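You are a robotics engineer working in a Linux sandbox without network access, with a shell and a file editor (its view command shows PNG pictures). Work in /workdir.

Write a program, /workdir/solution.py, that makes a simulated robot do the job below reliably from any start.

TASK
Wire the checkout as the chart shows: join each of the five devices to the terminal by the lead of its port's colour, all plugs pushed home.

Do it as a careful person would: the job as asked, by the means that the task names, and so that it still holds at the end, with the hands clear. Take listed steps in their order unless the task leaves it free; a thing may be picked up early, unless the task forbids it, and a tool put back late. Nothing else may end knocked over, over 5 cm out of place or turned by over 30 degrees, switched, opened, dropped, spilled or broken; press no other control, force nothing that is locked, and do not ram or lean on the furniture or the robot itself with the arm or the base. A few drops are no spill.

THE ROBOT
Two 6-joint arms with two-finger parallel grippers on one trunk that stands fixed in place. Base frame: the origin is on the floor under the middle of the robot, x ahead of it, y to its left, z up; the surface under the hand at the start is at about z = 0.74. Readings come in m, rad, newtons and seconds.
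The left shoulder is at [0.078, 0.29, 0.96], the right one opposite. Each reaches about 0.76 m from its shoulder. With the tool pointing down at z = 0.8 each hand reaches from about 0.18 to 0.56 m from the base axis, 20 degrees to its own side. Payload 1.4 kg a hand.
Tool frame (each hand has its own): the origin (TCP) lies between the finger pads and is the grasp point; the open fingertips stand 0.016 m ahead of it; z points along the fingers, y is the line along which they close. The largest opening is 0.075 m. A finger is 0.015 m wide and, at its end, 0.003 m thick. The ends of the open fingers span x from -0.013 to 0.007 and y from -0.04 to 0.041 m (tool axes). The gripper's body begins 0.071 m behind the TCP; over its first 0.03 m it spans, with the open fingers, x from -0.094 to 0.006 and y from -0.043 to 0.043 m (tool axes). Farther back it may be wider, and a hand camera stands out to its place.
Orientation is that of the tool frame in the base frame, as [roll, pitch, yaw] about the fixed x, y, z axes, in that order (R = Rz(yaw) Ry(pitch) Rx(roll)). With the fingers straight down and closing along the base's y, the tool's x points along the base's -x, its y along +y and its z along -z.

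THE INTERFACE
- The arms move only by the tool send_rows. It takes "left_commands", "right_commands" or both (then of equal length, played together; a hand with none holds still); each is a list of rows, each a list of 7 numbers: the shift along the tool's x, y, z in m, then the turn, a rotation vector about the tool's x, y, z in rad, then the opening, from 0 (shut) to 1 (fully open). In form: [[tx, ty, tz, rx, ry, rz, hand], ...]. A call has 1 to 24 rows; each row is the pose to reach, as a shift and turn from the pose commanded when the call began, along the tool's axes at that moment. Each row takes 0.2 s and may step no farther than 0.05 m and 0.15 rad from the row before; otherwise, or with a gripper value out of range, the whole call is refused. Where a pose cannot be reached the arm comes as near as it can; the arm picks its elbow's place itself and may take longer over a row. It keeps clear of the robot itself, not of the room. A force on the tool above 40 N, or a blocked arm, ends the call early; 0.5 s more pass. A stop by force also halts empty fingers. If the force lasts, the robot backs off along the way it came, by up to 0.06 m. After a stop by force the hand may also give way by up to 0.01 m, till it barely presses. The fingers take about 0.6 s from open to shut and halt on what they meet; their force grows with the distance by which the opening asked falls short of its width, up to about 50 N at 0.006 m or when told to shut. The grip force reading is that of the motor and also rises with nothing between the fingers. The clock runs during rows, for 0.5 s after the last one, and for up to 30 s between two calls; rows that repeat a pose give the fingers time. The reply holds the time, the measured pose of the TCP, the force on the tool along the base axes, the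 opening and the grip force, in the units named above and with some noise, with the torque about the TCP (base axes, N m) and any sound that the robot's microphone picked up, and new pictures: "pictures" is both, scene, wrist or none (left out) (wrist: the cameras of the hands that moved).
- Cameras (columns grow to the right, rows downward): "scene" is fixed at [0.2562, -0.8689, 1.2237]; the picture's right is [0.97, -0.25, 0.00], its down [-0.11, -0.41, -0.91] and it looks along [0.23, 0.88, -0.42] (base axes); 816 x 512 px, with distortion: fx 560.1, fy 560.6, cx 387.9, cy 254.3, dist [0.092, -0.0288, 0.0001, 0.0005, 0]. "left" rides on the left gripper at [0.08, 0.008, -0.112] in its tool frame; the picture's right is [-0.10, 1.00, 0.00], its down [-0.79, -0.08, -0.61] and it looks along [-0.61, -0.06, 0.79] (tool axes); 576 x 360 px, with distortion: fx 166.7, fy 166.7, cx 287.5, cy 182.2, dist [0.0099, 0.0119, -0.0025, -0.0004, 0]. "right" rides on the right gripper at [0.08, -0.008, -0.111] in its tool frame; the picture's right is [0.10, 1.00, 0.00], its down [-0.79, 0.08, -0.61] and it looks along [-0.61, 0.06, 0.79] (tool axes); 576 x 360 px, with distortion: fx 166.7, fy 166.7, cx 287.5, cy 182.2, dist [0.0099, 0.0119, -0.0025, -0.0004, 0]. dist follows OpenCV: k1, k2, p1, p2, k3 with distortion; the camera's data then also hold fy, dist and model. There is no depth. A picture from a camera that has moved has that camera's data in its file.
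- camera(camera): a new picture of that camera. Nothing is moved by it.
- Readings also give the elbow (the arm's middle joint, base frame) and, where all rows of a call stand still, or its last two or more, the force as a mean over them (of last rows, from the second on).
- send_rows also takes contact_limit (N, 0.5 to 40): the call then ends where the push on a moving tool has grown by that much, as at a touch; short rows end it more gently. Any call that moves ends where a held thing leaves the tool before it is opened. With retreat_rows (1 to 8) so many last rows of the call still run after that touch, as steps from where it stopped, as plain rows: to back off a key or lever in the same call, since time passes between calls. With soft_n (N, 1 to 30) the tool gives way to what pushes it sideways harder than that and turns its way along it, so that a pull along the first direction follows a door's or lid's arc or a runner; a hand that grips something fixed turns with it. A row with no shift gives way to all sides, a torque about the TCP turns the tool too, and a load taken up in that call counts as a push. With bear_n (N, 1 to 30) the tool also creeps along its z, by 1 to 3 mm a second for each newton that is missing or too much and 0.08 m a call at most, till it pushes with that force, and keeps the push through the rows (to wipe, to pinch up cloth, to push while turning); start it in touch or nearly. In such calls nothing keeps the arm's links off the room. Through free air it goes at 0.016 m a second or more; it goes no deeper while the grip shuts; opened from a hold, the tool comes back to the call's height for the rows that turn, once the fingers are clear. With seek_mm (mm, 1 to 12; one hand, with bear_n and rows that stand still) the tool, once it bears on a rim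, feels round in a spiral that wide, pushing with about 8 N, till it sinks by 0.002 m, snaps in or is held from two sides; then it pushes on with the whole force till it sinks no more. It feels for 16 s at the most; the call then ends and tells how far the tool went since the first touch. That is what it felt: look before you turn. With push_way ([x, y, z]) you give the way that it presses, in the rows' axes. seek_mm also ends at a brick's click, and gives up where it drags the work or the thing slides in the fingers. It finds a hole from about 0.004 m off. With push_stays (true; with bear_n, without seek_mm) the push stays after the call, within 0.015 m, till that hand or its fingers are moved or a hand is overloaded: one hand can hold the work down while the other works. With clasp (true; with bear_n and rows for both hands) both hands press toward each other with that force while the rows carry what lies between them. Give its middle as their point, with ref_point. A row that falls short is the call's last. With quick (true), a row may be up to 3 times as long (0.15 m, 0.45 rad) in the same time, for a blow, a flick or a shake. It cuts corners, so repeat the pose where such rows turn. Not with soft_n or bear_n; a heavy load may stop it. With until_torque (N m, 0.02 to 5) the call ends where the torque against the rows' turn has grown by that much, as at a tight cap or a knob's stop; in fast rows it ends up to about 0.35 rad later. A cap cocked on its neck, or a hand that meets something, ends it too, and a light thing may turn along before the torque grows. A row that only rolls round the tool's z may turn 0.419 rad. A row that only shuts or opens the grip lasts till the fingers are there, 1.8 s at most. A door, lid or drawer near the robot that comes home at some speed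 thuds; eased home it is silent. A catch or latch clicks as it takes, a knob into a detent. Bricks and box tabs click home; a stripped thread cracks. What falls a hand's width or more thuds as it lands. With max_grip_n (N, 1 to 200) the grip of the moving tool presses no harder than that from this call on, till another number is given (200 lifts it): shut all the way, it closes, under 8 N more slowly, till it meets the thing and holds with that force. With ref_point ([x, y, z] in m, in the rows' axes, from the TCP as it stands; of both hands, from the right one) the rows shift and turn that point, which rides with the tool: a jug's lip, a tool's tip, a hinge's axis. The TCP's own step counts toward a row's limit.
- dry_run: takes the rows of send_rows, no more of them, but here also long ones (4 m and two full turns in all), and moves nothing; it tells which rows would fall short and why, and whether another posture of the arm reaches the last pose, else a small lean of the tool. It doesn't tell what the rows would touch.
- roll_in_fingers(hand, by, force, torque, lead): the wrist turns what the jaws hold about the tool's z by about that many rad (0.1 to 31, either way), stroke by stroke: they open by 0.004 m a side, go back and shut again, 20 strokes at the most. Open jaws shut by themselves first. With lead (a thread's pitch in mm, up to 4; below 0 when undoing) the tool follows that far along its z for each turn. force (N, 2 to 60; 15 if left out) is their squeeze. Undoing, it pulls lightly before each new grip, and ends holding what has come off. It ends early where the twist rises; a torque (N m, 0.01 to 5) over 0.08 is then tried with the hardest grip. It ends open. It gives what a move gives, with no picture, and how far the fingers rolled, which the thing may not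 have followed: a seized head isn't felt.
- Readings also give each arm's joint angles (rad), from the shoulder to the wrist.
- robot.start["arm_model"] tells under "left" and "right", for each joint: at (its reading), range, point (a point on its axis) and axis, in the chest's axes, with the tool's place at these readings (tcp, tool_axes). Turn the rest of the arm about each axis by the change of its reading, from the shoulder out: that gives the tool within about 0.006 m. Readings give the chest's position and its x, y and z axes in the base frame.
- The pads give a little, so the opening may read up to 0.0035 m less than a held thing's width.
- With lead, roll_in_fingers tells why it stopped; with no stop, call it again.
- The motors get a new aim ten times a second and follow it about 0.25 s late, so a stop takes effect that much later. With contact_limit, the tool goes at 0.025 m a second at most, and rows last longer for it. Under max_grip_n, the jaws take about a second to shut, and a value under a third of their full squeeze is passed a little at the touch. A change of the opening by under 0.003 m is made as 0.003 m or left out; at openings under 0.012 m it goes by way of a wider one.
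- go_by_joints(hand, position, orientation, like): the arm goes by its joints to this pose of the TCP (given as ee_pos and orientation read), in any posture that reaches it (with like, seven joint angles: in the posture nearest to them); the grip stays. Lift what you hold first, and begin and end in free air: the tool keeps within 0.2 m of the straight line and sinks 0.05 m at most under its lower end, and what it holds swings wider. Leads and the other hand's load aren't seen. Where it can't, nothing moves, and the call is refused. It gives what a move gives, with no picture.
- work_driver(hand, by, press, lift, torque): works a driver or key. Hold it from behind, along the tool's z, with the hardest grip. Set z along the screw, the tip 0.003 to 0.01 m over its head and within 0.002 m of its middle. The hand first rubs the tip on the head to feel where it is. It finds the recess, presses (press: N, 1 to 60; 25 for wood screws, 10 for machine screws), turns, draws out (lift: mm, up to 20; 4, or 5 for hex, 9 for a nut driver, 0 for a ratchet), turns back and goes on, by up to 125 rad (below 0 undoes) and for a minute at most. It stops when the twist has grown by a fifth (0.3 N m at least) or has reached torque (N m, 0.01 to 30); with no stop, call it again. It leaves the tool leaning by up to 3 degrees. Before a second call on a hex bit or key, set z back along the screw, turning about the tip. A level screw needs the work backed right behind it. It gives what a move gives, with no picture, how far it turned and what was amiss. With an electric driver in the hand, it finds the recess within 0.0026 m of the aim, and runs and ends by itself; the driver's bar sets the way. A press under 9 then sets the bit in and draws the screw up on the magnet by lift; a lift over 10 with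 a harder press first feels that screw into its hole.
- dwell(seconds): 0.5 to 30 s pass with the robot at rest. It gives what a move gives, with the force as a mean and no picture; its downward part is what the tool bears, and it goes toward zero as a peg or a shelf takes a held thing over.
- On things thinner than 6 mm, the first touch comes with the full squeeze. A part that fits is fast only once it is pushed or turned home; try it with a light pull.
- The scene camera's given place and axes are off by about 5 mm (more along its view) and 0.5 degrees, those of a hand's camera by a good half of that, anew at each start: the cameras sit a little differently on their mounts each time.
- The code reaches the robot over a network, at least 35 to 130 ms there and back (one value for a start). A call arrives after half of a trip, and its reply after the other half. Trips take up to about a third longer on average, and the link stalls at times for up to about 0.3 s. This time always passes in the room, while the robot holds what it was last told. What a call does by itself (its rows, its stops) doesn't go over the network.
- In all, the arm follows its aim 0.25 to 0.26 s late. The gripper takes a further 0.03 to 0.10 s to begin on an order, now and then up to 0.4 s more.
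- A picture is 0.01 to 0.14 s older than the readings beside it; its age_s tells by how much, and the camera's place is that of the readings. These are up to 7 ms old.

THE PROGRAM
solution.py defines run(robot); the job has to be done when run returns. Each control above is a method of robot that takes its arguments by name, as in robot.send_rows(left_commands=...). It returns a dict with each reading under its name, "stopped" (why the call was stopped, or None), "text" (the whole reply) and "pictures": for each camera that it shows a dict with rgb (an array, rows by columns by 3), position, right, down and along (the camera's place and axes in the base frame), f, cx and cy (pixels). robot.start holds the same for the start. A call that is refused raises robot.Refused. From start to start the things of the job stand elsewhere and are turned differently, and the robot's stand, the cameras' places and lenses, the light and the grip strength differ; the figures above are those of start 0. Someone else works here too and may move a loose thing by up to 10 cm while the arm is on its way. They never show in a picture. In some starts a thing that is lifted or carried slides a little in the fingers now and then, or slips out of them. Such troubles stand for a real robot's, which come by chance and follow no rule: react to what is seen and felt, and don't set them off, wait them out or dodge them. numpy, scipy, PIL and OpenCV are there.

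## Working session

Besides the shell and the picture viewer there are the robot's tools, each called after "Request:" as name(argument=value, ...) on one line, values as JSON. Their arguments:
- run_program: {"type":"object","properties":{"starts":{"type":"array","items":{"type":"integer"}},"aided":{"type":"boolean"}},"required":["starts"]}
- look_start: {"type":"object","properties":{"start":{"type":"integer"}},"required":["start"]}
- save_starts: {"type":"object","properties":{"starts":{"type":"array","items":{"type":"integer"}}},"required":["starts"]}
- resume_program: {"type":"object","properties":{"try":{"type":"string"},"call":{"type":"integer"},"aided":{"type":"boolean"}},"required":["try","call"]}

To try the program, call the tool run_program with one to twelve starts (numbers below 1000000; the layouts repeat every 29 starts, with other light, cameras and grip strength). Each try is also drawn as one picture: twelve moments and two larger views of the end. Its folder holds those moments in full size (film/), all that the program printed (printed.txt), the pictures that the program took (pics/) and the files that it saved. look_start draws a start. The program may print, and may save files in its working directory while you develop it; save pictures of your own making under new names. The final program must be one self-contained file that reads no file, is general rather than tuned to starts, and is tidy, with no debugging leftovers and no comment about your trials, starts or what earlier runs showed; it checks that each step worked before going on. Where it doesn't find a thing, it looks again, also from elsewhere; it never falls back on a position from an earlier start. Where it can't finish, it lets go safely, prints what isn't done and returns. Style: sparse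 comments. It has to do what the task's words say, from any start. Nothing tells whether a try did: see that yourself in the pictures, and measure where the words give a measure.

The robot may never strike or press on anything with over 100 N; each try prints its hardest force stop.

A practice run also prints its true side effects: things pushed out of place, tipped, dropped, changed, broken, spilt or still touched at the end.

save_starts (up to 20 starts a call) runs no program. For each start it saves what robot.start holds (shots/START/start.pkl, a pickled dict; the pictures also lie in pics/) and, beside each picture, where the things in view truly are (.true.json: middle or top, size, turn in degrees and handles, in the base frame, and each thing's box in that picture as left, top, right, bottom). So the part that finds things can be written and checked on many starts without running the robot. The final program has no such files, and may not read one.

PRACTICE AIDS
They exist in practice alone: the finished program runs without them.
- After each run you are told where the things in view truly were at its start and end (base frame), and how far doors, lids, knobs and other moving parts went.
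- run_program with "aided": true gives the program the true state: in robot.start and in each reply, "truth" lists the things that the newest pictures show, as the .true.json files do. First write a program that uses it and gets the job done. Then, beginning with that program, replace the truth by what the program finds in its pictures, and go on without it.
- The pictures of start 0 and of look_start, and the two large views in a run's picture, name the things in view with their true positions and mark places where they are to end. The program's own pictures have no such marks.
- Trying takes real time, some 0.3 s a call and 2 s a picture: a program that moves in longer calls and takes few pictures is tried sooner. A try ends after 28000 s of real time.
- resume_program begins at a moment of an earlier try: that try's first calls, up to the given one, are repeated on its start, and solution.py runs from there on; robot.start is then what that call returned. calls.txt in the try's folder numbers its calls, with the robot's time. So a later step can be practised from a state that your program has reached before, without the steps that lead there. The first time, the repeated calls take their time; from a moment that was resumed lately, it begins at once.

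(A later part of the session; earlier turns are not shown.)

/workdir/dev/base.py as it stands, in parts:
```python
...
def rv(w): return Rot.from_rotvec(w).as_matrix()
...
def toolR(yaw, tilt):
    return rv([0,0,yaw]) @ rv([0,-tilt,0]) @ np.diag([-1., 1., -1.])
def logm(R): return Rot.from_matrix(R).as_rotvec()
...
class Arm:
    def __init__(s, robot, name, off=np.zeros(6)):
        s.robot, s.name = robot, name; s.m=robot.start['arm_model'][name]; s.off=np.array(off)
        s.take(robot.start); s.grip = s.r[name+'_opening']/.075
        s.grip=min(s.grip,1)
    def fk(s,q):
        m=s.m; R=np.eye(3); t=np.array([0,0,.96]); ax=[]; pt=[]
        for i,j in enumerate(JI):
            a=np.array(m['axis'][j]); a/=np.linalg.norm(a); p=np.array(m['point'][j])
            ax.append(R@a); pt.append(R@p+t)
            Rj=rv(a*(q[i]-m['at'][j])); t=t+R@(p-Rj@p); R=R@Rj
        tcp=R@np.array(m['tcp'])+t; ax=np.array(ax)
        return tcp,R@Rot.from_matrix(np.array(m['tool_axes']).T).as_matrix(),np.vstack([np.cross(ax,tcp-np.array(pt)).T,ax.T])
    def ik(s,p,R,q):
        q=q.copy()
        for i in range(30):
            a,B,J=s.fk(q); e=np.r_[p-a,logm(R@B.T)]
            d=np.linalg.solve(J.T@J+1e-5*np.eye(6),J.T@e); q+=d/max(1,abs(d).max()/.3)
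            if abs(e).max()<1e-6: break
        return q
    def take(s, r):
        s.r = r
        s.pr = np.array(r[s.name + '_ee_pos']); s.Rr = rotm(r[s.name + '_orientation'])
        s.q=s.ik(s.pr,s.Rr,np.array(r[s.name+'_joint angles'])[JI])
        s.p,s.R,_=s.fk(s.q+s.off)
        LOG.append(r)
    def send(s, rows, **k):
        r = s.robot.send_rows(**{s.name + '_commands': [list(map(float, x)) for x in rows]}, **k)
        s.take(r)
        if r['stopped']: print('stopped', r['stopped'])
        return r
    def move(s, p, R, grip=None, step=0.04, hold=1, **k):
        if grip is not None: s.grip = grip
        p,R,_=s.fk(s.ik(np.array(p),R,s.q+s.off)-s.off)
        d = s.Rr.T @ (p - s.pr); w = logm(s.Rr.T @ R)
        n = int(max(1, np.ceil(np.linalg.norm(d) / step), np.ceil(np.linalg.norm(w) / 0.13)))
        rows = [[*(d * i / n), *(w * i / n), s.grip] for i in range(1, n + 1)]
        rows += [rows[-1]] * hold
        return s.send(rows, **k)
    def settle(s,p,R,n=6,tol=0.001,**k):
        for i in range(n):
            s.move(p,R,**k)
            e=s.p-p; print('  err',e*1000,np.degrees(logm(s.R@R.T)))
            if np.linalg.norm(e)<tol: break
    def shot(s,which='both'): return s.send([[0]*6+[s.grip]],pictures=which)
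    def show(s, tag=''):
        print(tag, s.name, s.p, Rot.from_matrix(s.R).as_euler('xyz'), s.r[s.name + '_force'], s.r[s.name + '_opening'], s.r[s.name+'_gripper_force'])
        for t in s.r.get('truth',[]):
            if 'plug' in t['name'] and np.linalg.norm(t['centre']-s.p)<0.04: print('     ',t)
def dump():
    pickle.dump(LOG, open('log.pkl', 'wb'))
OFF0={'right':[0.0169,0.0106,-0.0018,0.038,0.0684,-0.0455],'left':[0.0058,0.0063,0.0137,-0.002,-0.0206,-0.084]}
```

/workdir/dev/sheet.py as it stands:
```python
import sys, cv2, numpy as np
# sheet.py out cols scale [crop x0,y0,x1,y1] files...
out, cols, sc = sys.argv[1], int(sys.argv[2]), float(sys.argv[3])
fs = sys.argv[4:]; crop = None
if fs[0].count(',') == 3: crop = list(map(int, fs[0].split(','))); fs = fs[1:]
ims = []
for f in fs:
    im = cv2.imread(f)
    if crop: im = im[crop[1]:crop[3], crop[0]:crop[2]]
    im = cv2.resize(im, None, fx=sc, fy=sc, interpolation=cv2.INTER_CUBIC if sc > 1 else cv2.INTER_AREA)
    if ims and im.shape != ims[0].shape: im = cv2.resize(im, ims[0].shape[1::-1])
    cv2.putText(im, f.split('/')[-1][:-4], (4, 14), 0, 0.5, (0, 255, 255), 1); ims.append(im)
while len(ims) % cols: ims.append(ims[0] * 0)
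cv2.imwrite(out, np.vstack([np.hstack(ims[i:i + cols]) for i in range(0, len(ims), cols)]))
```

```bash
cd /workdir; P=runs/007_start0/pics; ls $P | grep png | tr '\n' ' '; head -8 runs/007_start0/printed.txt; python3 dev/sheet.py tmp/a1.png 3 3 190,100,390,260 $(ls $P/*right.png | tail -3); python3 dev/sheet.py tmp/a2.png 3 3 340,250,540,410 $(ls $P/*scene.png | tail -3); python3 -c "
import cv2,numpy as np
cv2.imwrite('tmp/a.png',np.vstack([cv2.imread('tmp/a1.png'),cv2.imread('tmp/a2.png')]))"
```

```text
012_right.png 012_scene.png 013_right.png 013_scene.png 014_right.png 014_scene.png 023_right.png 023_scene.png 028_right.png 028_scene.png 029_right.png 029_scene.png shut right [ 0.4498 -0.3227  0.7562] [ 3.1339  0.5876 -2.7974] [1.3, 0.3, 0.0] 0.0173 50.0
      {'name': 'yellow plug', 'centre': [0.467, -0.313, 0.748], 'size': [0.018, 0.016, 0.05], 'yaw': -69.0, 'tilt': 90, 'foot_top_z': [0.74, 0.756]}
tip [-0.0247  0.      0.0263]
lift right [ 0.4417 -0.3227  0.796 ] [ 3.1329  0.5886 -2.7994] [3.9, 0.3, -2.1] 0.0173 49.7
      {'name': 'yellow plug', 'centre': [0.459, -0.312, 0.788], 'size': [0.018, 0.016, 0.05], 'yaw': -69.0, 'tilt': 90, 'foot_top_z': [0.779, 0.796]}
  err [-4.7292  1.0815 -2.144 ] [-0.1637  0.736   0.0263]
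  err [1.2111 1.4164 0.4459] [ 0.1086 -0.1511 -0.2047]
  err [1.3096 1.032  0.5272] [ 0.16   -0.148  -0.1741]
```

View /workdir/tmp/a.png

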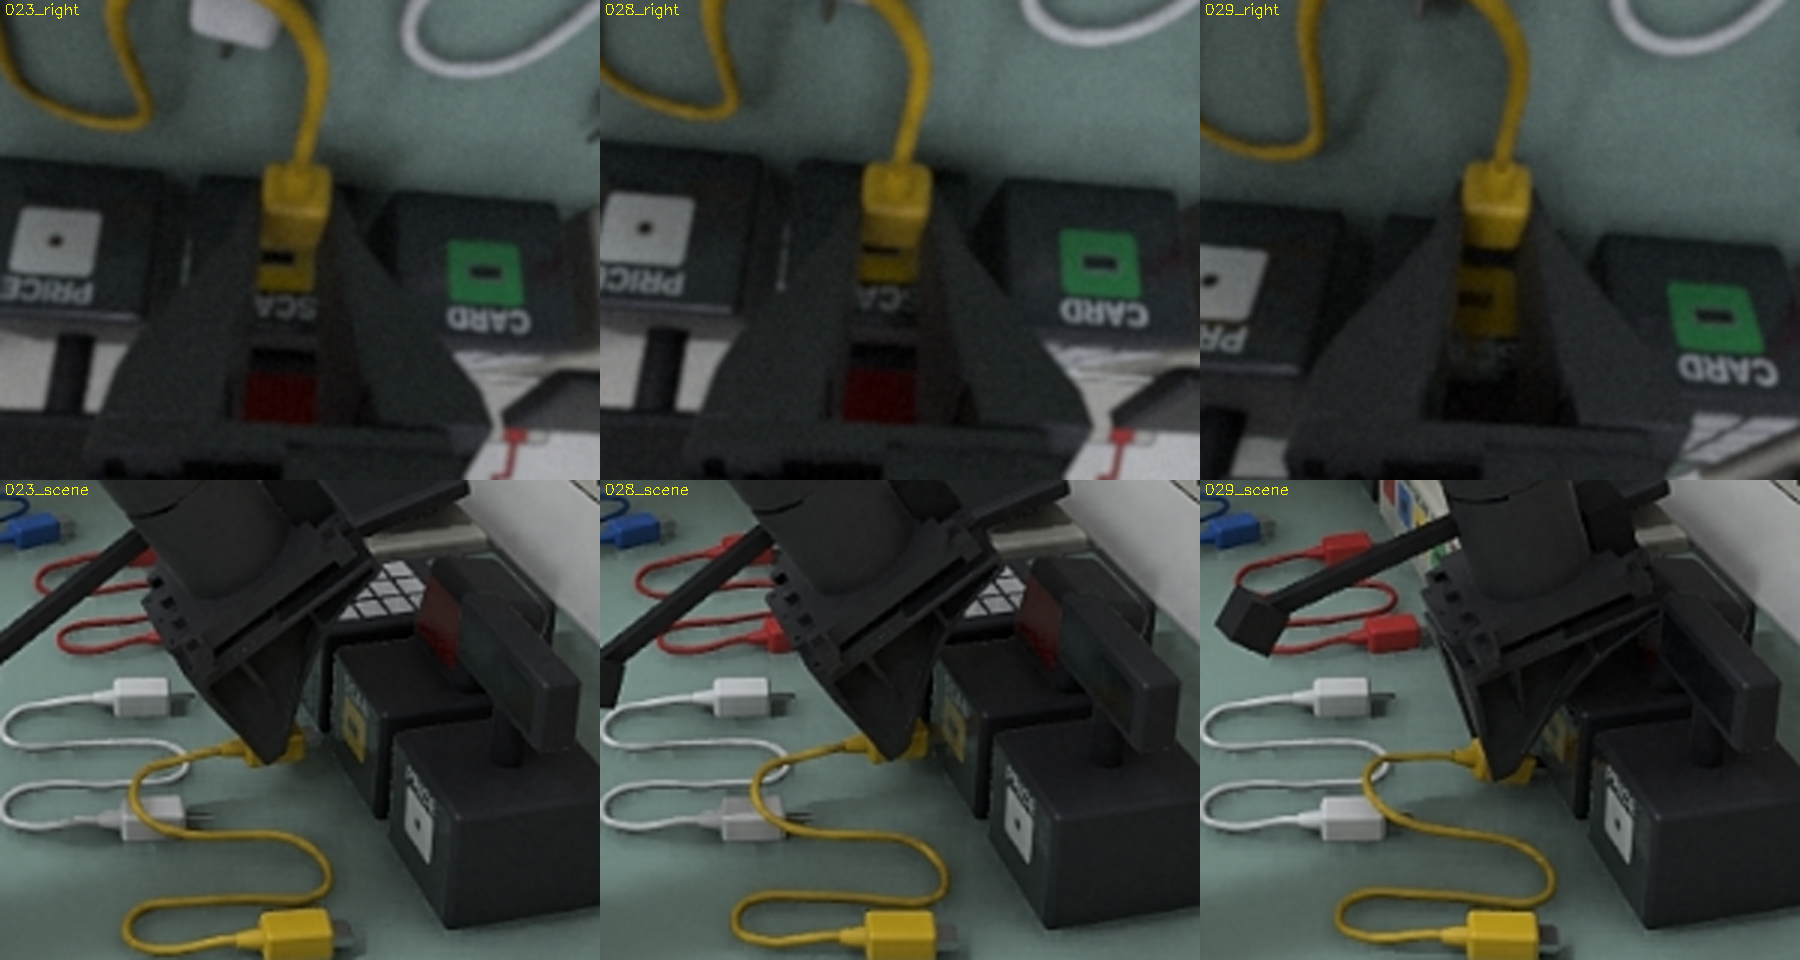

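```bash
cd /workdir; python3 - <<'EOF'
s=open('dev/base.py').read()
s=s.replace("        s.grip=min(s.grip,1)\n","        s.grip=min(s.grip,1); s.Cp,s.CR=s.pr,s.Rr; s.qc=s.q.copy()\n")
s=s.replace("        s.take(r)\n        if r['stopped']","        s.take(r)\n        x=np.array(rows[-1],float); s.Cp=s.Cp+s.CR@x[:3]; s.CR=s.CR@rv(x[3:6]); s.qc=s.ik(s.Cp,s.CR,s.qc); r['qc']=s.qc; r['q']=s.q; r['arm']=s.name\n        if r['stopped']")
s=s.replace("    def settle(","""    def joints(s,qs,**k):
        rows=[]
        for q in qs:
            p,R,_=s.fk(q); rows.append([*(s.CR.T@(p-s.Cp)),*logm(s.CR.T@R),s.grip])
        return s.send(rows,**k)
    def settle(""")
open('dev/base.py','w').write(s)
EOF
cat dev/base.py > solution.py; cat >> solution.py <<'EOF'
def run(robot):
    L, R = Arm(robot, 'left'), Arm(robot, 'right')
    rng=np.random.default_rng(1)
    for A,p in ((R,[0.46,-0.22,0.80]),(L,[0.46,0.0,0.80])):
        A.move(p,toolR(0,0.6),grip=0.3); A.move(p,toolR(0,0.6))
        q0=A.qc.copy()
        for t in range(4):
            sg=rng.choice([-1,1],6)
            for v in list(np.arange(0.004,0.033,0.004))+list(np.arange(0.028,-0.033,-0.004))[:(8 if t%2 else 16)]+[0]:
                r=A.joints([q0+sg*v]); r['exp']=1
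        for t in range(30):
            r=A.joints([A.qc+0.2*(q0-A.qc)+rng.normal(size=6)*0.015]); r['exp']=2
        if A is R: R.move([0.3,-0.35,0.95],toolR(0,0.3))
    dump()
EOF
```

```text
(no output)
```

Request:
run_program(starts=[0,5])

```text
start 0: the program ran to its end; ended at 188 s after 233 calls; force stops 0; side effects: none; picture: runs/008_start0/film.png
truly, at the start (base frame, m): blue lead middle [0.376, 0.122, 0.743]; blue plug middle [0.398, 0.183, 0.748], turned -76.0 degrees; blue plug middle [0.425, 0.079, 0.748], turned -75.0 degrees; red lead middle [0.451, -0.019, 0.743]; red plug middle [0.487, 0.035, 0.748], turned -91.0 degrees; red plug middle [0.486, -0.073, 0.748], turned -91.0 degrees; green lead middle [0.443, 0.257, 0.743]; green plug middle [0.478, 0.31, 0.748], turned -90.0 degrees; green plug middle [0.477, 0.202, 0.748], turned -90.0 degrees; yellow lead middle [0.455, -0.379, 0.743]; yellow plug middle [0.469, -0.317, 0.748], turned -70.0 degrees; yellow plug middle [0.506, -0.418, 0.748], turned -70.0 degrees; white lead middle [0.396, -0.177, 0.743]; white plug middle [0.443, -0.132, 0.748], turned -102.0 degrees; white plug middle [0.421, -0.238, 0.748], turned -102.0 degrees
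truly, at the end (base frame, m): blue lead middle [0.376, 0.122, 0.743]; blue plug middle [0.398, 0.183, 0.748], turned -76.0 degrees; blue plug middle [0.425, 0.079, 0.748], turned -75.0 degrees; red lead middle [0.451, -0.019, 0.743]; red plug middle [0.487, 0.035, 0.748], turned -91.0 degrees; red plug middle [0.486, -0.073, 0.748], turned -91.0 degrees; green lead middle [0.443, 0.257, 0.743]; green plug middle [0.478, 0.31, 0.748], turned -90.0 degrees; green plug middle [0.477, 0.202, 0.748], turned -90.0 degrees; yellow lead middle [0.455, -0.379, 0.743]; yellow plug middle [0.469, -0.317, 0.748], turned -70.0 degrees; yellow plug middle [0.506, -0.418, 0.748], turned -70.0 degrees; white lead middle [0.396, -0.177, 0.743]; white plug middle [0.443, -0.132, 0.748], turned -102.0 degrees; white plug middle [0.421, -0.238, 0.748], turned -102.0 degrees; orange t-shirt middle [0.461, -0.558, 0.766], its own corners (two of the hem, then the upper outer ends) [[0.468, -0.54, 0.741], [0.41, -0.574, 0.741], [0.374, -0.596, 0.745], [0.534, -0.492, 0.741]], the middle of its top edge [0.346, -0.558, 0.741], 24% lying open

start 5: the program ran to its end; ended at 184 s after 233 calls; force stops 0; side effects: none; picture: runs/008_start5/film.png
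truly, at the start (base frame, m): blue lead middle [0.398, 0.144, 0.743]; blue plug middle [0.439, 0.195, 0.748], turned -94.0 degrees; blue plug middle [0.431, 0.087, 0.748], turned -94.0 degrees; red lead middle [0.393, -0.026, 0.743]; red plug middle [0.424, 0.031, 0.748], turned -86.0 degrees; red plug middle [0.432, -0.077, 0.748], turned -86.0 degrees; green lead middle [0.306, 0.159, 0.743]; green plug middle [0.343, 0.21, 0.748], turned -93.0 degrees; green plug middle [0.337, 0.103, 0.748], turned -93.0 degrees; yellow lead middle [0.317, -0.263, 0.743]; yellow plug middle [0.346, -0.206, 0.748], turned -85.0 degrees; yellow plug middle [0.355, -0.314, 0.748], turned -85.0 degrees; white lead middle [0.4, -0.165, 0.743]; white plug middle [0.43, -0.125, 0.748], turned -97.0 degrees; white plug middle [0.417, -0.232, 0.748], turned -97.0 degrees
truly, at the end (base frame, m): blue lead middle [0.398, 0.144, 0.743]; blue plug middle [0.439, 0.195, 0.748], turned -94.0 degrees; blue plug middle [0.431, 0.087, 0.748], turned -94.0 degrees; red lead middle [0.393, -0.026, 0.743]; red plug middle [0.424, 0.031, 0.748], turned -86.0 degrees; red plug middle [0.432, -0.077, 0.748], turned -86.0 degrees; green lead middle [0.306, 0.159, 0.743]; green plug middle [0.343, 0.21, 0.748], turned -93.0 degrees; green plug middle [0.337, 0.103, 0.748], turned -93.0 degrees; yellow lead middle [0.317, -0.263, 0.743]; yellow plug middle [0.346, -0.206, 0.748], turned -85.0 degrees; yellow plug middle [0.355, -0.314, 0.748], turned -85.0 degrees; white lead middle [0.4, -0.165, 0.743]; white plug middle [0.43, -0.125, 0.748], turned -97.0 degrees; white plug middle [0.417, -0.232, 0.748], turned -97.0 degrees; wiring chart middle [0.79, -0.014, 0.873], turned -91.0 degrees
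```

```bash
cd /workdir; python3 -c "import matplotlib" ; cat > dev/plot.py <<'EOF'
import numpy as np, cv2
def panel(series,title='',w=520,h=260,xy=False):
    im=np.full((h,w,3),255,np.uint8)
    S=[(np.asarray(s[0],float),np.asarray(s[1],float)) if xy else (np.arange(len(s)),np.asarray(s,float)) for s in series]
    X=np.concatenate([s[0] for s in S]); Y=np.concatenate([s[1] for s in S])
    x0,x1,y0,y1=X.min(),X.max()+1e-9,Y.min(),Y.max()+1e-9
    P=lambda x,y:np.c_[50+(x-x0)/(x1-x0)*(w-60),h-20-(y-y0)/(y1-y0)*(h-40)].astype(np.int32)
    for t in np.linspace(y0,y1,5):
        p=P(np.array([x0,x1]),np.array([t,t])); cv2.polylines(im,[p],False,(220,220,220)); cv2.putText(im,f'{t:.3g}',(0,int(p[0,1])+4),0,0.38,(0,0,0))
    cv2.putText(im,f'{title}  x:{x0:.3g}..{x1:.3g}',(55,13),0,0.42,(0,0,0))
    for (x,y),c in zip(S,[(200,0,0),(0,0,220),(0,150,0),(150,0,150),(0,150,200),(0,0,0)]*5):
        p=P(x,y); cv2.polylines(im,[p],False,c,1,cv2.LINE_AA)
        for q in p: cv2.circle(im,tuple(q),2,c,-1)
    return im
def grid(ps,cols,f='tmp/a.png'):
    while len(ps)%cols: ps.append(ps[0]*0)
    cv2.imwrite(f,np.vstack([np.hstack(ps[i:i+cols]) for i in range(0,len(ps),cols)]))
EOF
cat > dev/t5.py <<'EOF'
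from base import *
from plot import *
ps=[]
for f,arm in (('008_start0','right'),('008_start5','left')):
    L=pickle.load(open(f'runs/{f}/log.pkl','rb'))
    S=[r for r in L if 'exp' in r and r['arm']==arm]
    qc=np.array([r['qc'] for r in S]); q=np.array([r['q'] for r in S])
    for j in range(6): ps.append(panel([(qc[:,j]-qc[0,j])*1e3,(q[:,j]-qc[0,j])*1e3],f'{f} {arm} J{j+1}',w=600,h=240))
    class Rb: start=L[0]
    A=Arm(Rb,arm); J=A.fk(q[0])[2]
    F=np.array([r[arm+'_force']+r[arm+'_wrist_torque'] for r in S])
    X=np.c_[qc-q,np.ones(len(q))]; co=np.linalg.lstsq(X,F,rcond=None)[0]
    print('dF/dq',np.round(co.T,1),'res',(X@co-F).std(0)); print('Jv^T F',np.round(J[:3].T@co.T[:3,:6],1)); print('pinv',np.round(np.linalg.pinv(J[:3].T),2)); print('J^T W',np.round(J.T@co.T[:,:6],1))
grid(ps,3)
EOF
python3 dev/t5.py
```

```text
dF/dq [[ -41.9 -154.8  190.    43.2   11.2  -42.7   -0.4]
 [-105.3  -33.5   66.1   17.4   -6.2    8.1   -0.1]
 [   6.8  154.3   29.8   18.2    9.6   -2.1    0. ]
 [   0.6   -0.2   -0.3    0.2    4.8   -3.7    0. ]
 [  -1.4    0.1   -1.8   -2.8    1.9   -1.1   -0. ]
 [  -3.1   -0.6   -1.3   -0.8    2.2    4.4    0. ]] res [1.7267 0.7575 0.9314 0.0267 0.039  0.0351]
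Jv^T F [[-38.6  -1.1  11.3   3.5  -3.3   6.6]
 [  8.  -33.6 -44.2 -14.5  -5.3   7.3]
 [ 24.2  21.5 -88.7 -23.5  -6.4  16.6]
 [ 13.9  20.8 -47.7 -12.1  -3.    9.1]
 [ 16.    2.5  -4.7  -1.3   1.5  -2.6]
 [ -4.6  -1.5   2.9   0.8  -0.3   0.4]]
pinv [[-0.54  2.05 -2.23 -1.86  0.07  0.06]
 [ 2.03  0.37 -0.43 -0.35 -0.86  0.24]
 [ 0.07 -3.39  0.72  1.17  0.15 -0.09]]
J^T W [[-41.7  -1.7  10.    2.8  -1.1  11. ]
 [  6.5 -33.5 -45.9 -17.3  -4.5   7.1]
 [ 22.7  21.6 -90.4 -26.3  -5.7  16.4]
 [ 12.4  20.9 -49.4 -14.8  -2.3   8.9]
 [ 17.5   3.   -3.4  -0.5  -4.1  -1.8]
 [ -1.7  -1.1   3.8   1.5   0.6  -5.4]]
dF/dq [[-101.9 -115.5  207.9  106.5  113.6   79.1    0.1]
 [ 236.2  113.6 -198.1 -100.8 -125.6  -84.6    0. ]
 [  -8.6  108.1   51.8   25.2   10.4   -1.9   -0. ]
 [  -1.6    0.2   -0.    -1.4   -2.     4.7   -0. ]
 [  -1.7   -0.4    0.3   -0.2    5.8    0.8   -0. ]
 [  -1.1   -0.2    0.9    1.1   -2.2   -4.2   -0. ]] res [2.1781 2.0971 0.7276 0.0326 0.0389 0.0263]
Jv^T F [[ -64.6  -11.    17.3    8.6   16.4   10.3]
 [  40.9  -26.5  -70.5  -35.4  -31.7  -17.4]
 [  83.8   24.1 -115.9  -58.8  -62.   -39.7]
 [  53.4   28.1  -69.3  -35.3  -39.   -26. ]
 [  22.1    8.1   -5.4   -2.8   -5.9   -4. ]
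 [ -10.4   -5.     8.7    4.4    5.5    3.7]]
pinv [[-1.27  1.39 -1.72 -1.84  0.15  0.19]
 [-1.28 -0.96  1.26  1.33  0.61 -0.28]
 [ 0.1  -2.47  0.37  1.12  0.27 -0.19]]
J^T W [[ -63.5  -10.8   16.4    7.5   18.6   14.5]
 [  38.6  -26.7  -70.3  -36.5  -28.7  -13.6]
 [  81.5   23.9 -115.7  -59.9  -58.9  -36. ]
 [  51.1   27.9  -69.   -36.4  -36.   -22.3]
 [  21.5    8.4   -5.2   -3.   -11.6   -3.4]
 [ -10.4   -5.2    9.4    6.2    4.9   -2.5]]Traceback (most recent call last):
  File "<string>", line 1, in <module>
    import matplotlib
ModuleNotFoundError: No module named 'matplotlib'
```

View /workdir/tmp/a.png

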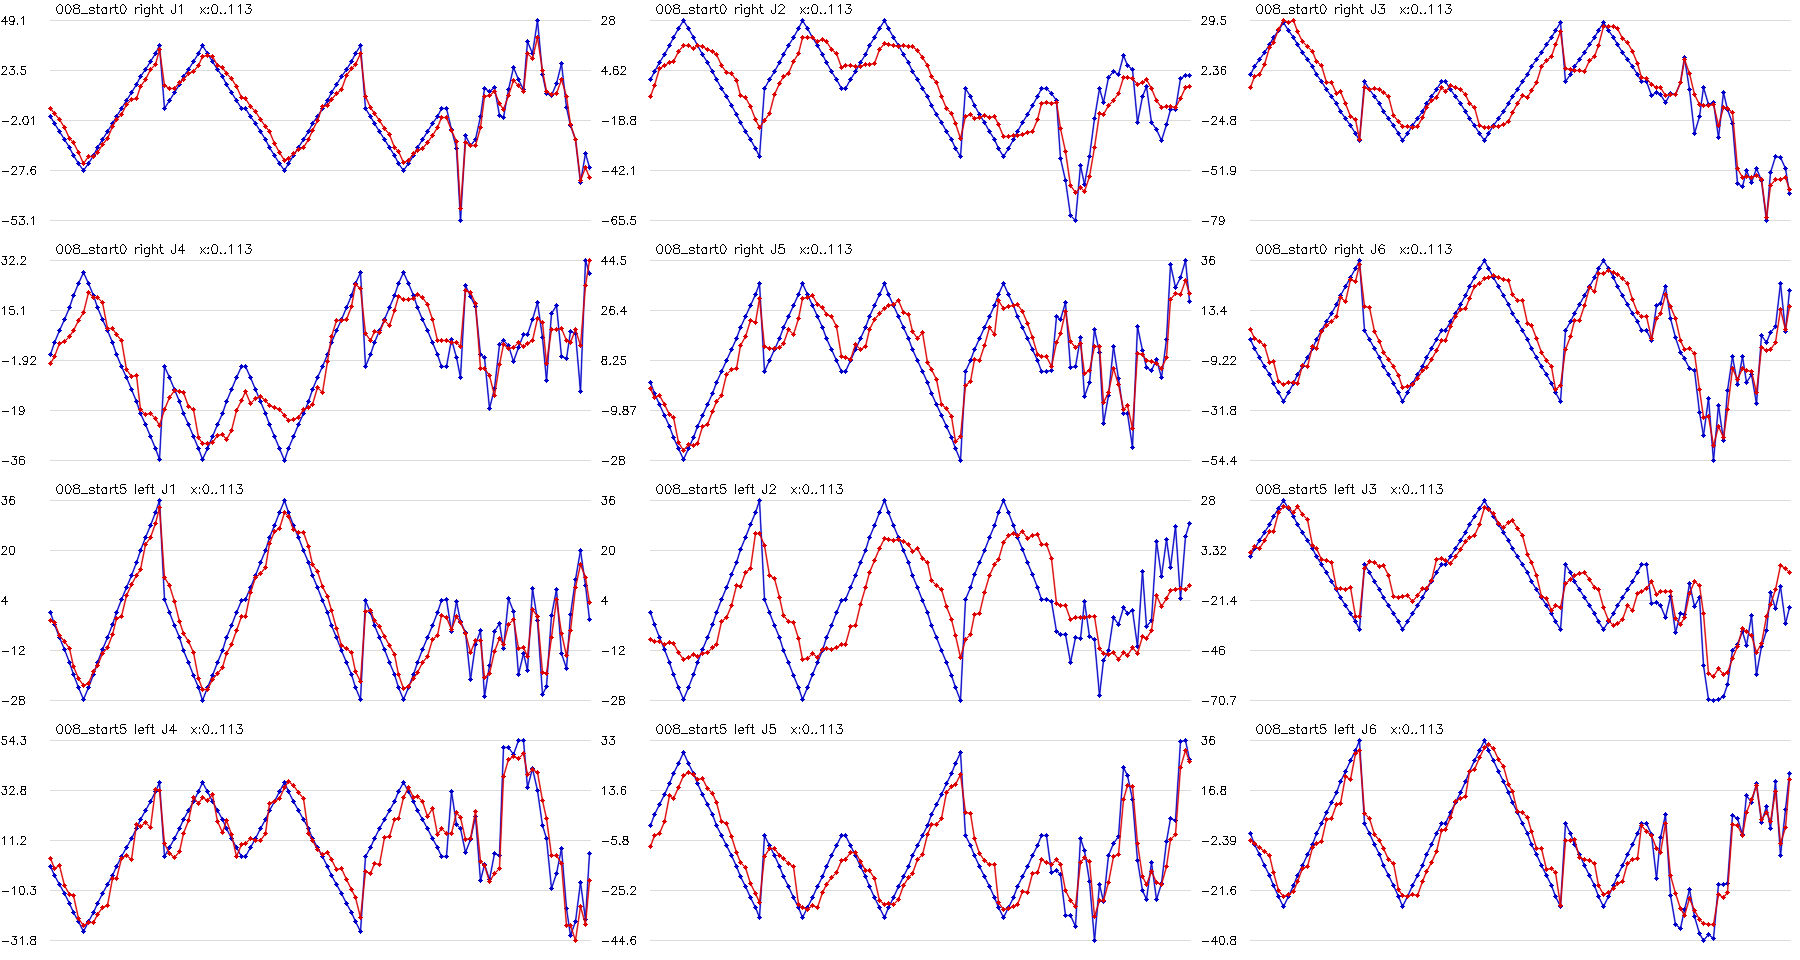

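```bash
cd /workdir; tail -4 runs/007_start0/calls.txt; cat >> dev/base.py <<'EOF'
KP=np.array([80,80,80,10,10,10.])
def truth(r,name,near):
    ts=[t for t in r.get('truth',[]) if t['name']==name]
    return [(t['centre'],t['yaw']+90,t['tilt']) for t in ts if np.linalg.norm(np.array(t['centre'])-near)<0.05]
def extra(r):
    return [l for l in r['text'].split('\n') if not any(l.startswith(k) for k in ('t:','left','right','chest'))]
EOF
cat dev/base.py > solution.py; cat >> solution.py <<'EOF'
def run(robot):
    R = Arm(robot, 'right',OFF0['right']); R.grip=0
    tip=np.array([-0.0247,0,0.0263]); tilt=0.5876
    port=np.array([0.5155,-0.2335,0.7695]); Rt=toolR(0,tilt)
    R.settle(port-Rt@tip+[-0.004,0,0],Rt,tol=0.0006); R.shot(); R.show('pre2')
    base=R.qc-R.q; ex=np.array([1.,0,0])
    for F in np.arange(2,31,2):
        d=(R.p+R.R@tip-port)[0]
        qd=R.ik(port+ex*(d+0.002)-Rt@tip,Rt,R.q+R.off)
        p,B,J=R.fk(qd)
        q=qd-R.off+base+J.T@np.r_[ex*F,np.cross(B@tip,ex*F)]/KP
        r=R.joints([(R.qc+q)/2,q,q])
        print(F,(R.p+R.R@tip-port)*1000,np.degrees(logm(R.R@Rt.T)).round(1),r['right_force'],r['right_wrist_torque'],(R.qc-R.q-base).round(3),truth(r,'yellow plug',R.p),extra(r))
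        if r['stopped']: break
    R.shot(); R.show('end')
    dump()
EOF
```

```text
23 24.1 s send_rows
24 25.1 s send_rows
25 25.9 s send_rows
26 46.3 s send_rows
```

Request:
resume_program(try="runs/007_start0", call=25, aided=true)

```text
start 0: the program ran to its end; ended at 46 s after 18 calls; force stops 0; side effects: pos yellow lead a is still touched; picture: runs/009_start0/film.png
truly, at the start (base frame, m): blue lead middle [0.376, 0.122, 0.743]; blue plug middle [0.398, 0.183, 0.748], turned -76.0 degrees; blue plug middle [0.425, 0.079, 0.748], turned -75.0 degrees; red lead middle [0.451, -0.019, 0.743]; red plug middle [0.487, 0.035, 0.748], turned -91.0 degrees; red plug middle [0.486, -0.073, 0.748], turned -91.0 degrees; green lead middle [0.443, 0.257, 0.743]; green plug middle [0.478, 0.31, 0.748], turned -90.0 degrees; green plug middle [0.477, 0.202, 0.748], turned -90.0 degrees; yellow lead middle [0.455, -0.379, 0.743]; yellow plug middle [0.469, -0.317, 0.748], turned -70.0 degrees; yellow plug middle [0.506, -0.418, 0.748], turned -70.0 degrees; white lead middle [0.396, -0.177, 0.743]; white plug middle [0.443, -0.132, 0.748], turned -102.0 degrees; white plug middle [0.421, -0.238, 0.748], turned -102.0 degrees
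truly, at the end (base frame, m): blue lead middle [0.376, 0.122, 0.743]; blue plug middle [0.398, 0.183, 0.748], turned -76.0 degrees; blue plug middle [0.425, 0.079, 0.748], turned -75.0 degrees; red lead middle [0.451, -0.019, 0.743]; red plug middle [0.487, 0.035, 0.748], turned -91.0 degrees; red plug middle [0.486, -0.073, 0.748], turned -91.0 degrees; green lead middle [0.443, 0.257, 0.743]; green plug middle [0.478, 0.31, 0.748], turned -90.0 degrees; green plug middle [0.477, 0.202, 0.748], turned -90.0 degrees; yellow lead middle [0.454, -0.279, 0.752]; yellow plug middle [0.509, -0.225, 0.774], turned -89.0 degrees; yellow plug middle [0.462, -0.336, 0.748], turned -112.0 degrees; white lead middle [0.396, -0.177, 0.743]; white plug middle [0.443, -0.132, 0.748], turned -102.0 degrees; white plug middle [0.421, -0.238, 0.748], turned -102.0 degrees; wiring chart middle [0.8, -0.106, 0.873], turned -89.0 degrees
1215 -0.5059 -1.0805] [-0.1127  0.1804  0.0012]
  err [-1.1245 -0.6041 -1.2815] [-0.1121  0.1814  0.0012]
pre2 right [ 0.4752 -0.2341  0.7764] [-3.1392  0.5844 -3.1403] [-0.7, 0.7, 0.9] 0.0173 50.1
      {'name': 'yellow plug', 'centre': [0.492, -0.226, 0.769], 'size': [0.018, 0.016, 0.05], 'yaw': -89.0, 'tilt': 90, 'foot_top_z': [0.761, 0.777]}
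2 [2.7203 0.8733 3.7245] [ 0.3 -1.6 -0. ] [-2.2, 0.3, -0.4] [-0.03, 0.02, -0.04] [-0.001 -0.003 -0.013 -0.017  0.005 -0.   ] [([0.5, -0.224, 0.773], 1.0, 92)] []
4 [ 5.0018 -0.2324  3.7907] [-0.1 -0.6 -0. ] [-9.7, -0.1, 1.5] [-0.08, -0.08, -0.05] [-0.004  0.003 -0.029 -0.085  0.007  0.   ] [([0.502, -0.225, 0.774], 1.0, 91)] []
6 [ 6.2947 -0.4486  4.005 ] [-0.1 -0.1  0. ] [-16.0, -0.8, 4.5] [-0.01, -0.1, -0.07] [-0.005 -0.001 -0.033 -0.147  0.014  0.002] [([0.502, -0.225, 0.774], 1.0, 90)] []
8 [ 7.2441 -0.1378  4.7162] [-0.1 -0.3  0. ] [-12.2, -1.8, 3.4] [-0.02, 0.07, -0.05] [-0.008 -0.001 -0.049 -0.187  0.018  0.001] [([0.502, -0.225, 0.774], 1.0, 90)] []
10 [ 9.0986 -0.3355  5.3109] [-0.  -0.6  0.1] [-15.6, -1.0, 2.8] [-0.1, -0.03, -0.03] [-0.008 -0.005 -0.061 -0.227  0.025  0.003] [([0.504, -0.225, 0.774], 1.0, 90)] []
12 [10.2189 -0.1181  5.5592] [-0.  -0.7  0.1] [-19.6, -1.7, 2.3] [-0.05, -0.05, -0.07] [-0.011 -0.007 -0.077 -0.268  0.028  0.002] [([0.504, -0.225, 0.774], 1.0, 90)] []
14 [15.0793 -0.143   6.1512] [-0.  -1.2 -0.1] [-18.4, -0.6, 2.6] [-0.08, 0.03, -0.09] [-0.012 -0.018 -0.078 -0.308  0.031  0.   ] [([0.509, -0.225, 0.774], 1.0, 91)] ['heard: snap']
16 [15.5706 -0.1317  6.6161] [ 0.  -1.1 -0.1] [-25.5, -0.4, 3.6] [-0.1, 0.18, -0.18] [-0.015 -0.01  -0.107 -0.348  0.034 -0.001] [([0.509, -0.225, 0.774], 1.0, 90)] []
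18 [16.3689  0.0127  6.7565] [ 0.  -0.6 -0.2] [-27.3, -0.4, 5.4] [-0.1, -0.07, -0.17] [-0.017 -0.018 -0.105 -0.413  0.04  -0.004] [([0.509, -0.225, 0.774], 1.0, 90)] []
stopped stopped in row 3 (right hand): the arm was blocked; the commanded pose is now the measured one
20 [11.4011  0.0502  3.4637] [-0.1  0.7 -0.1] [-0.4, -0.1, -3.5] [-0.04, 0.15, 0.02] [-0.02  -0.022 -0.117 -0.48   0.047 -0.005] [([0.509, -0.225, 0.774], 1.0, 89)] ['stops so far: 1', 'stopped in row 3 (right hand): the arm was blocked; the commanded pose is now the measured one']
end right [ 0.4919 -0.2333  0.7816] [-3.1389  0.5772  3.1405] [0.9, -0.5, -0.7] 0.0171 50.7
      {'name': 'yellow plug', 'centre': [0.509, -0.225, 0.774], 'size': [0.018, 0.016, 0.05], 'yaw': -89.0, 'tilt': 89, 'foot_top_z': [0.766, 0.782]}
```

```bash
cd /workdir; cat dev/base.py > solution.py; cat >> solution.py <<'EOF'
def run(robot):
    R = Arm(robot, 'right',OFF0['right']); R.grip=0
    tip=np.array([-0.0247,0,0.0263]); tilt=0.5876
    port=np.array([0.5155,-0.2337,0.7735]); Rt=toolR(0,tilt)
    def pr(tag,r): print(tag,((R.p+R.R@tip-port)*1000).round(1),np.degrees(logm(R.R@Rt.T)).round(1),r['right_force'],((R.qc-R.q)*1e3).round(0),truth(r,'yellow plug',R.p),extra(r))
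    def cmd(d,n=2,hold=0,**k):
        q0=R.qc; p,B,J=R.fk(q0); q=q0+np.linalg.solve(J,np.r_[d,0,0,0])
        return R.joints([q0+(q-q0)*(i+1)/n for i in range(n)]+[q]*hold,**k)
    for d in ([-0.04,0,0.01],[0.02,0,-0.01],[0.004,0,0],[0.004,0,0],[0,0.003,0],[0,0,0.003],[0,0,-0.006]):
        pr(str(d),cmd(np.array(d)))
        for i in range(3): pr('   ',R.send([[0]*7]))
    D=np.array([8,16,12,14,10,8])*1e-3
    for t in range(8):
        q=R.ik(port+[-0.02,0,0]-Rt@tip,Rt,R.q+R.off)-R.off+np.random.randn(6)*0.003
        sg=np.array([1,1,-1,1,-1,1])
        amp=[1.8,-1.6,1.4,-1.2,1.0,-0.8,0.6,-0.4,0.2,0] if t%2 else [1.8,1.8,-1.5,-1.5,1.2,1.2,-.9,-.9,.6,.6,-.3,-.3,0]
        r=R.joints([q+a*sg*D for a in amp]); pr('dither',r); print('     ',((R.fk(R.qc)[0]-R.pr)*1000).round(1))
    dump()
EOF
```

```text
(no output)
```

Request:
resume_program(try="runs/007_start0", call=25, aided=true)

```text
start 0: the program ran to its end; ended at 72 s after 36 calls; force stops 0; side effects: pos yellow lead a is still touched; picture: runs/010_start0/film.png
truly, at the start (base frame, m): blue lead middle [0.376, 0.122, 0.743]; blue plug middle [0.398, 0.183, 0.748], turned -76.0 degrees; blue plug middle [0.425, 0.079, 0.748], turned -75.0 degrees; red lead middle [0.451, -0.019, 0.743]; red plug middle [0.487, 0.035, 0.748], turned -91.0 degrees; red plug middle [0.486, -0.073, 0.748], turned -91.0 degrees; green lead middle [0.443, 0.257, 0.743]; green plug middle [0.478, 0.31, 0.748], turned -90.0 degrees; green plug middle [0.477, 0.202, 0.748], turned -90.0 degrees; yellow lead middle [0.455, -0.379, 0.743]; yellow plug middle [0.469, -0.317, 0.748], turned -70.0 degrees; yellow plug middle [0.506, -0.418, 0.748], turned -70.0 degrees; white lead middle [0.396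, -0.177, 0.743]; white plug middle [0.443, -0.132, 0.748], turned -102.0 degrees; white plug middle [0.421, -0.238, 0.748], turned -102.0 degrees
truly, at the end (base frame, m): blue lead middle [0.376, 0.122, 0.743]; blue plug middle [0.398, 0.183, 0.748], turned -76.0 degrees; blue plug middle [0.425, 0.079, 0.748], turned -75.0 degrees; red lead middle [0.451, -0.019, 0.743]; red plug middle [0.487, 0.035, 0.748], turned -91.0 degrees; red plug middle [0.486, -0.073, 0.748], turned -91.0 degrees; green lead middle [0.443, 0.257, 0.743]; green plug middle [0.478, 0.31, 0.748], turned -90.0 degrees; green plug middle [0.477, 0.202, 0.748], turned -90.0 degrees; yellow lead middle [0.433, -0.28, 0.751]; yellow plug middle [0.477, -0.225, 0.77], turned -89.0 degrees; yellow plug middle [0.458, -0.335, 0.748], turned -94.0 degrees; white lead middle [0.396, -0.177, 0.743]; white plug middle [0.443, -0.132, 0.748], turned -102.0 degrees; white plug middle [0.421, -0.238, 0.748], turned -102.0 degrees; orange t-shirt middle [0.461, -0.558, 0.766], its own corners (two of the hem, then the upper outer ends) [[0.468, -0.54, 0.741], [0.41, -0.574, 0.741], [0.374, -0.596, 0.745], [0.534, -0.492, 0.741]], the middle of its top edge [0.346, -0.558, 0.741], 24% lying open
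 5.4  -5.8] [0.1 0.1 0.2] [-3.1, -1.3, 1.0] [ 0.  0.  2. -4.  5. -1.] [([0.48, -0.221, 0.769], 1.0, 90)] []
    [-17.3   5.3  -5.7] [0.1 0.1 0.2] [-2.4, -0.9, 1.1] [ 1.  1.  2. -4.  5. -1.] [([0.48, -0.221, 0.769], 1.0, 90)] []
[0, 0, 0.003] [-19.    5.   -6.6] [-0.   0.5  0.2] [-3.2, 0.0, -0.8] [-0. -8.  0. -1.  3. -1.] [([0.479, -0.222, 0.768], 1.0, 90)] []
    [-18.6   4.9  -6.2] [-0.   0.5  0.2] [-2.8, -1.1, -0.2] [ 0. -8.  2. -3.  4. -0.] [([0.479, -0.222, 0.769], 1.0, 90)] []
    [-18.6   4.9  -6.2] [-0.   0.5  0.2] [-3.7, -0.8, -1.0] [ 0. -8.  2. -3.  4. -0.] [([0.479, -0.222, 0.769], 1.0, 90)] []
    [-18.5   4.9  -6.2] [-0.   0.5  0.2] [-1.2, -0.9, -0.6] [ 0. -8.  3. -3.  4. -0.] [([0.479, -0.222, 0.769], 1.0, 90)] []
[0, 0, -0.006] [-18.8   5.1 -10.4] [-0.   0.7  0.2] [-3.1, 0.4, 1.8] [ -0.  -3.   6. -15.   4.  -1.] [([0.479, -0.222, 0.765], 1.0, 90)] []
    [-18.7   4.7 -10.4] [-0.   0.7  0.2] [-2.2, -1.2, 1.7] [  1.  -3.   7. -15.   5.  -0.] [([0.479, -0.222, 0.765], 1.0, 90)] []
    [-18.7   4.7 -10.4] [-0.   0.7  0.2] [-2.4, 0.2, 1.0] [  1.  -3.   7. -15.   5.  -0.] [([0.479, -0.222, 0.765], 1.0, 90)] []
    [-18.6   4.7 -10.4] [-0.   0.7  0.2] [-2.4, -1.2, 1.7] [  1.  -3.   7. -15.   5.  -0.] [([0.479, -0.222, 0.765], 1.0, 90)] []
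dither [-19.6  -2.5  -4.5] [-0.   0.8 -0.5] [-0.5, -1.2, -2.0] [ -1. -18.  13. -14.  -2.  -3.] [([0.478, -0.229, 0.77], 0.0, 89)] []
      [0.9 0.1 5. ]
dither [-24.9  -1.   -7.1] [-0.3  1.8 -0.1] [-0.8, -0.1, -0.7] [ -1. -11.  12. -21.   1.  -2.] [([0.473, -0.227, 0.768], 0.0, 88)] []
      [ 1.6 -0.4  3.1]
dither [-22.3  -0.2  -5.4] [-0.1  1.1  0. ] [-3.8, 0.5, 0.8] [  1. -10.  12. -11.   1.   0.] [([0.475, -0.225, 0.77], 1.0, 89)] []
      [-0.8  0.   1.7]
dither [-20.5   1.8  -4.5] [-0.1  0.8 -0. ] [1.7, 0.0, -1.0] [ -4. -12.  13. -16.  -3.  -3.] [([0.477, -0.225, 0.77], 0.0, 89)] []
      [ 0.6 -1.   2.8]
dither [-17.7   0.7   0. ] [-0.1  0.3 -0.1] [-0.8, 0.6, 0.0] [ -3.  -8.  15. -16.  -2.  -3.] [([0.48, -0.225, 0.775], 0.0, 90)] []
      [-1.  -1.3  0.7]
dither [-24.6   0.5  -5.5] [-0.4  1.5  0.1] [-1.5, -0.9, 0.1] [ -4. -12.  12. -18.  -2.  -4.] [([0.473, -0.226, 0.77], 1.0, 89)] []
      [ 1.3 -1.   3.3]
dither [-21.5   0.8  -5.7] [-0.1  1.  -0.1] [0.3, -0.4, -1.2] [ -3. -17.  10.  -9.  -2.  -4.] [([0.476, -0.225, 0.769], 0.0, 89)] []
      [ 0.8 -0.9  4.8]
dither [-20.7   1.6  -5.2] [0.1 0.9 0.2] [0.2, 0.1, -1.0] [ -1. -18.  14. -10.  -1.  -2.] [([0.477, -0.225, 0.77], 1.0, 89)] []
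      [-0.2 -0.3  4.4]
```

```bash
cd /workdir; cut -c1-130 $(ls -d runs/* | tail -1)/printed.txt | head -30
```

```text
[-0.04, 0, 0.01] [-43.7   2.2  -1. ] [-0.   1.2  0.4] [5.2, 0.8, -2.3] [  3. -27.  23. -17.  10.   4.] [([0.454, -0.226, 0.773], 1
    [-43.9   2.3  -1.1] [-0.   1.2  0.4] [4.3, 0.1, -2.6] [  2. -26.  22. -16.   9.   4.] [([0.454, -0.226, 0.773], 1.0, 89)] []
    [-44.    2.3  -1.1] [-0.   1.2  0.4] [4.1, 0.3, -2.2] [  2. -26.  22. -16.   9.   4.] [([0.454, -0.226, 0.773], 1.0, 89)] []
    [-44.    2.3  -1.2] [-0.   1.3  0.4] [4.3, 0.0, -1.1] [  3. -27.  24. -19.  10.   3.] [([0.454, -0.226, 0.773], 1.0, 89)] []
[0.02, 0, -0.01] [-29.4   2.7  -8.5] [-0.   0.9  0.1] [-5.1, -1.2, 2.8] [ -3.  -1.  -2. -13.   2.  -5.] [([0.468, -0.223, 0.766], 
    [-29.3   2.7  -8.4] [-0.   0.9  0.1] [-4.2, -1.1, 1.6] [ -3.  -0.  -1. -14.   2.  -5.] [([0.468, -0.223, 0.766], 1.0, 89)] []
    [-29.3   2.7  -8.4] [-0.   0.9  0.1] [-3.1, 0.0, 1.3] [ -3.  -0.  -1. -14.   2.  -5.] [([0.468, -0.223, 0.766], 1.0, 89)] []
    [-29.2   2.7  -8.4] [-0.   0.9  0.1] [-4.6, 0.5, 1.6] [ -3.  -1.  -1. -14.   2.  -5.] [([0.468, -0.223, 0.767], 1.0, 89)] []
[0.004, 0, 0] [-22.1   3.7  -7.2] [0.1 0.3 0.1] [-6.8, -0.4, 1.0] [-4. -3.  2. -4.  1. -5.] [([0.476, -0.221, 0.768], 1.0, 90)] []
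    [-22.    3.7  -7.1] [0.1 0.3 0.1] [-4.9, -0.1, 1.4] [-4. -3.  3. -4.  1. -5.] [([0.476, -0.221, 0.768], 1.0, 90)] []
    [-22.    3.7  -7.1] [0.1 0.3 0.1] [-3.8, 0.1, 1.1] [-4. -3.  3. -4.  1. -5.] [([0.476, -0.221, 0.768], 1.0, 90)] []
    [-21.9   3.5  -7.1] [0.  0.3 0. ] [-3.8, 0.5, 0.5] [-4. -3.  3. -5. -0. -7.] [([0.476, -0.221, 0.768], 1.0, 90)] []
[0.004, 0, 0] [-18.3   3.8  -6.6] [0.1 0.1 0.1] [-4.0, 0.2, 0.8] [-5. -0. -2.  1.  1. -6.] [([0.479, -0.221, 0.768], 1.0, 90)] []
    [-18.2   3.8  -6.6] [0.1 0.1 0.1] [-3.3, -0.2, 0.9] [-5. -0. -1.  0.  1. -6.] [([0.479, -0.221, 0.768], 1.0, 90)] []
    [-18.2   3.7  -6.6] [0.1 0.1 0.1] [-4.1, -0.3, 0.1] [-4. -0. -2.  1.  1. -6.] [([0.479, -0.221, 0.768], 1.0, 90)] []
    [-18.1   3.7  -6.6] [0.1 0.1 0.1] [-4.7, 0.1, 0.6] [-4. -0. -1.  0.  1. -6.] [([0.48, -0.222, 0.768], 1.0, 90)] []
[0, 0.003, 0] [-17.4   5.3  -5.8] [0.1 0.1 0.2] [-3.1, -0.5, 1.4] [ 1.  1.  1. -3.  5. -1.] [([0.48, -0.221, 0.769], 1.0, 90)] []
    [-17.4   5.4  -5.8] [0.1 0.1 0.2] [-3.4, -1.1, 1.5] [ 0.  1.  2. -3.  5. -1.] [([0.48, -0.221, 0.769], 1.0, 90)] []
    [-17.3   5.4  -5.8] [0.1 0.1 0.2] [-3.1, -1.3, 1.0] [ 0.  0.  2. -4.  5. -1.] [([0.48, -0.221, 0.769], 1.0, 90)] []
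    [-17.3   5.3  -5.7] [0.1 0.1 0.2] [-2.4, -0.9, 1.1] [ 1.  1.  2. -4.  5. -1.] [([0.48, -0.221, 0.769], 1.0, 90)] []
[0, 0, 0.003] [-19.    5.   -6.6] [-0.   0.5  0.2] [-3.2, 0.0, -0.8] [-0. -8.  0. -1.  3. -1.] [([0.479, -0.222, 0.768], 1.0, 90)]
    [-18.6   4.9  -6.2] [-0.   0.5  0.2] [-2.8, -1.1, -0.2] [ 0. -8.  2. -3.  4. -0.] [([0.479, -0.222, 0.769], 1.0, 90)] []
    [-18.6   4.9  -6.2] [-0.   0.5  0.2] [-3.7, -0.8, -1.0] [ 0. -8.  2. -3.  4. -0.] [([0.479, -0.222, 0.769], 1.0, 90)] []
    [-18.5   4.9  -6.2] [-0.   0.5  0.2] [-1.2, -0.9, -0.6] [ 0. -8.  3. -3.  4. -0.] [([0.479, -0.222, 0.769], 1.0, 90)] []
[0, 0, -0.006] [-18.8   5.1 -10.4] [-0.   0.7  0.2] [-3.1, 0.4, 1.8] [ -0.  -3.   6. -15.   4.  -1.] [([0.479, -0.222, 0.765], 1.0
    [-18.7   4.7 -10.4] [-0.   0.7  0.2] [-2.2, -1.2, 1.7] [  1.  -3.   7. -15.   5.  -0.] [([0.479, -0.222, 0.765], 1.0, 90)] []
    [-18.7   4.7 -10.4] [-0.   0.7  0.2] [-2.4, 0.2, 1.0] [  1.  -3.   7. -15.   5.  -0.] [([0.479, -0.222, 0.765], 1.0, 90)] []
    [-18.6   4.7 -10.4] [-0.   0.7  0.2] [-2.4, -1.2, 1.7] [  1.  -3.   7. -15.   5.  -0.] [([0.479, -0.222, 0.765], 1.0, 90)] []
dither [-19.6  -2.5  -4.5] [-0.   0.8 -0.5] [-0.5, -1.2, -2.0] [ -1. -18.  13. -14.  -2.  -3.] [([0.478, -0.229, 0.77], 0.0, 89)] 
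      [0.9 0.1 5. ]
```

```bash
cd /workdir; cat dev/base.py > solution.py; cat >> solution.py <<'EOF'
def run(robot):
    R = Arm(robot, 'right',OFF0['right']); R.grip=0
    tip=np.array([-0.0247,0,0.0263]); tilt=0.5876
    port=np.array([0.5155,-0.2337,0.7735]); Rt=toolR(0,tilt)
    def err(): return R.p+R.R@tip-port
    def step(d,F=0,g=0.8):
        p,B,J=R.fk(R.q+R.off); w=logm(Rt@R.R.T)*g; r=B@tip
        q=R.qc+np.linalg.solve(J,np.r_[d-np.cross(w,r),w])+J.T@np.r_[F,0,0,np.cross(r,[F,0,0])]/KP
        n=int(abs(q-R.qc).max()/0.08)+1
        return R.joints([R.qc+(q-R.qc)*(i+1)/n for i in range(n)])
    for oy,oz in [(0,0),(1,0),(-1,0),(2,0),(-2,0),(3,0),(-3,0),(0,1),(0,-1),(0,2),(0,-2),(0,3),(0,-3),(0,4),(0,-4),(0,-5),(4,0)]:
        t=np.array([-3.5,oy,oz])*1e-3
        for i in range(10):
            e=t-err()
            if i and abs(e[1:]).max()<0.0005 and abs(e[0])<0.0015: break
            step(e*(0.7 if i else 1))
        print('try',oy,oz,'n',i,end=': ')
        F=0; last=-1
        for i in range(12):
            e=err(); lat=(t-e)*[0,1,1]*0.6
            if e[0]<0 and e[0]-last>0.0003 or e[0]<-0.002: r=step(lat+[0.0015,0,0])
            else: F+=1.5; r=step(lat,1.5)
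            last=e[0]
            print('(%.1f %.1f %.1f|%.0f)'%(*(err()*1000),-r['right_force'][0]),end='')
            if F>=6: break
        print(truth(r,'yellow plug',R.p),extra(r))
        step(np.zeros(3),-F); step(np.array([-0.012,0,0]))
    dump()
EOF
```

```text
(no output)
```

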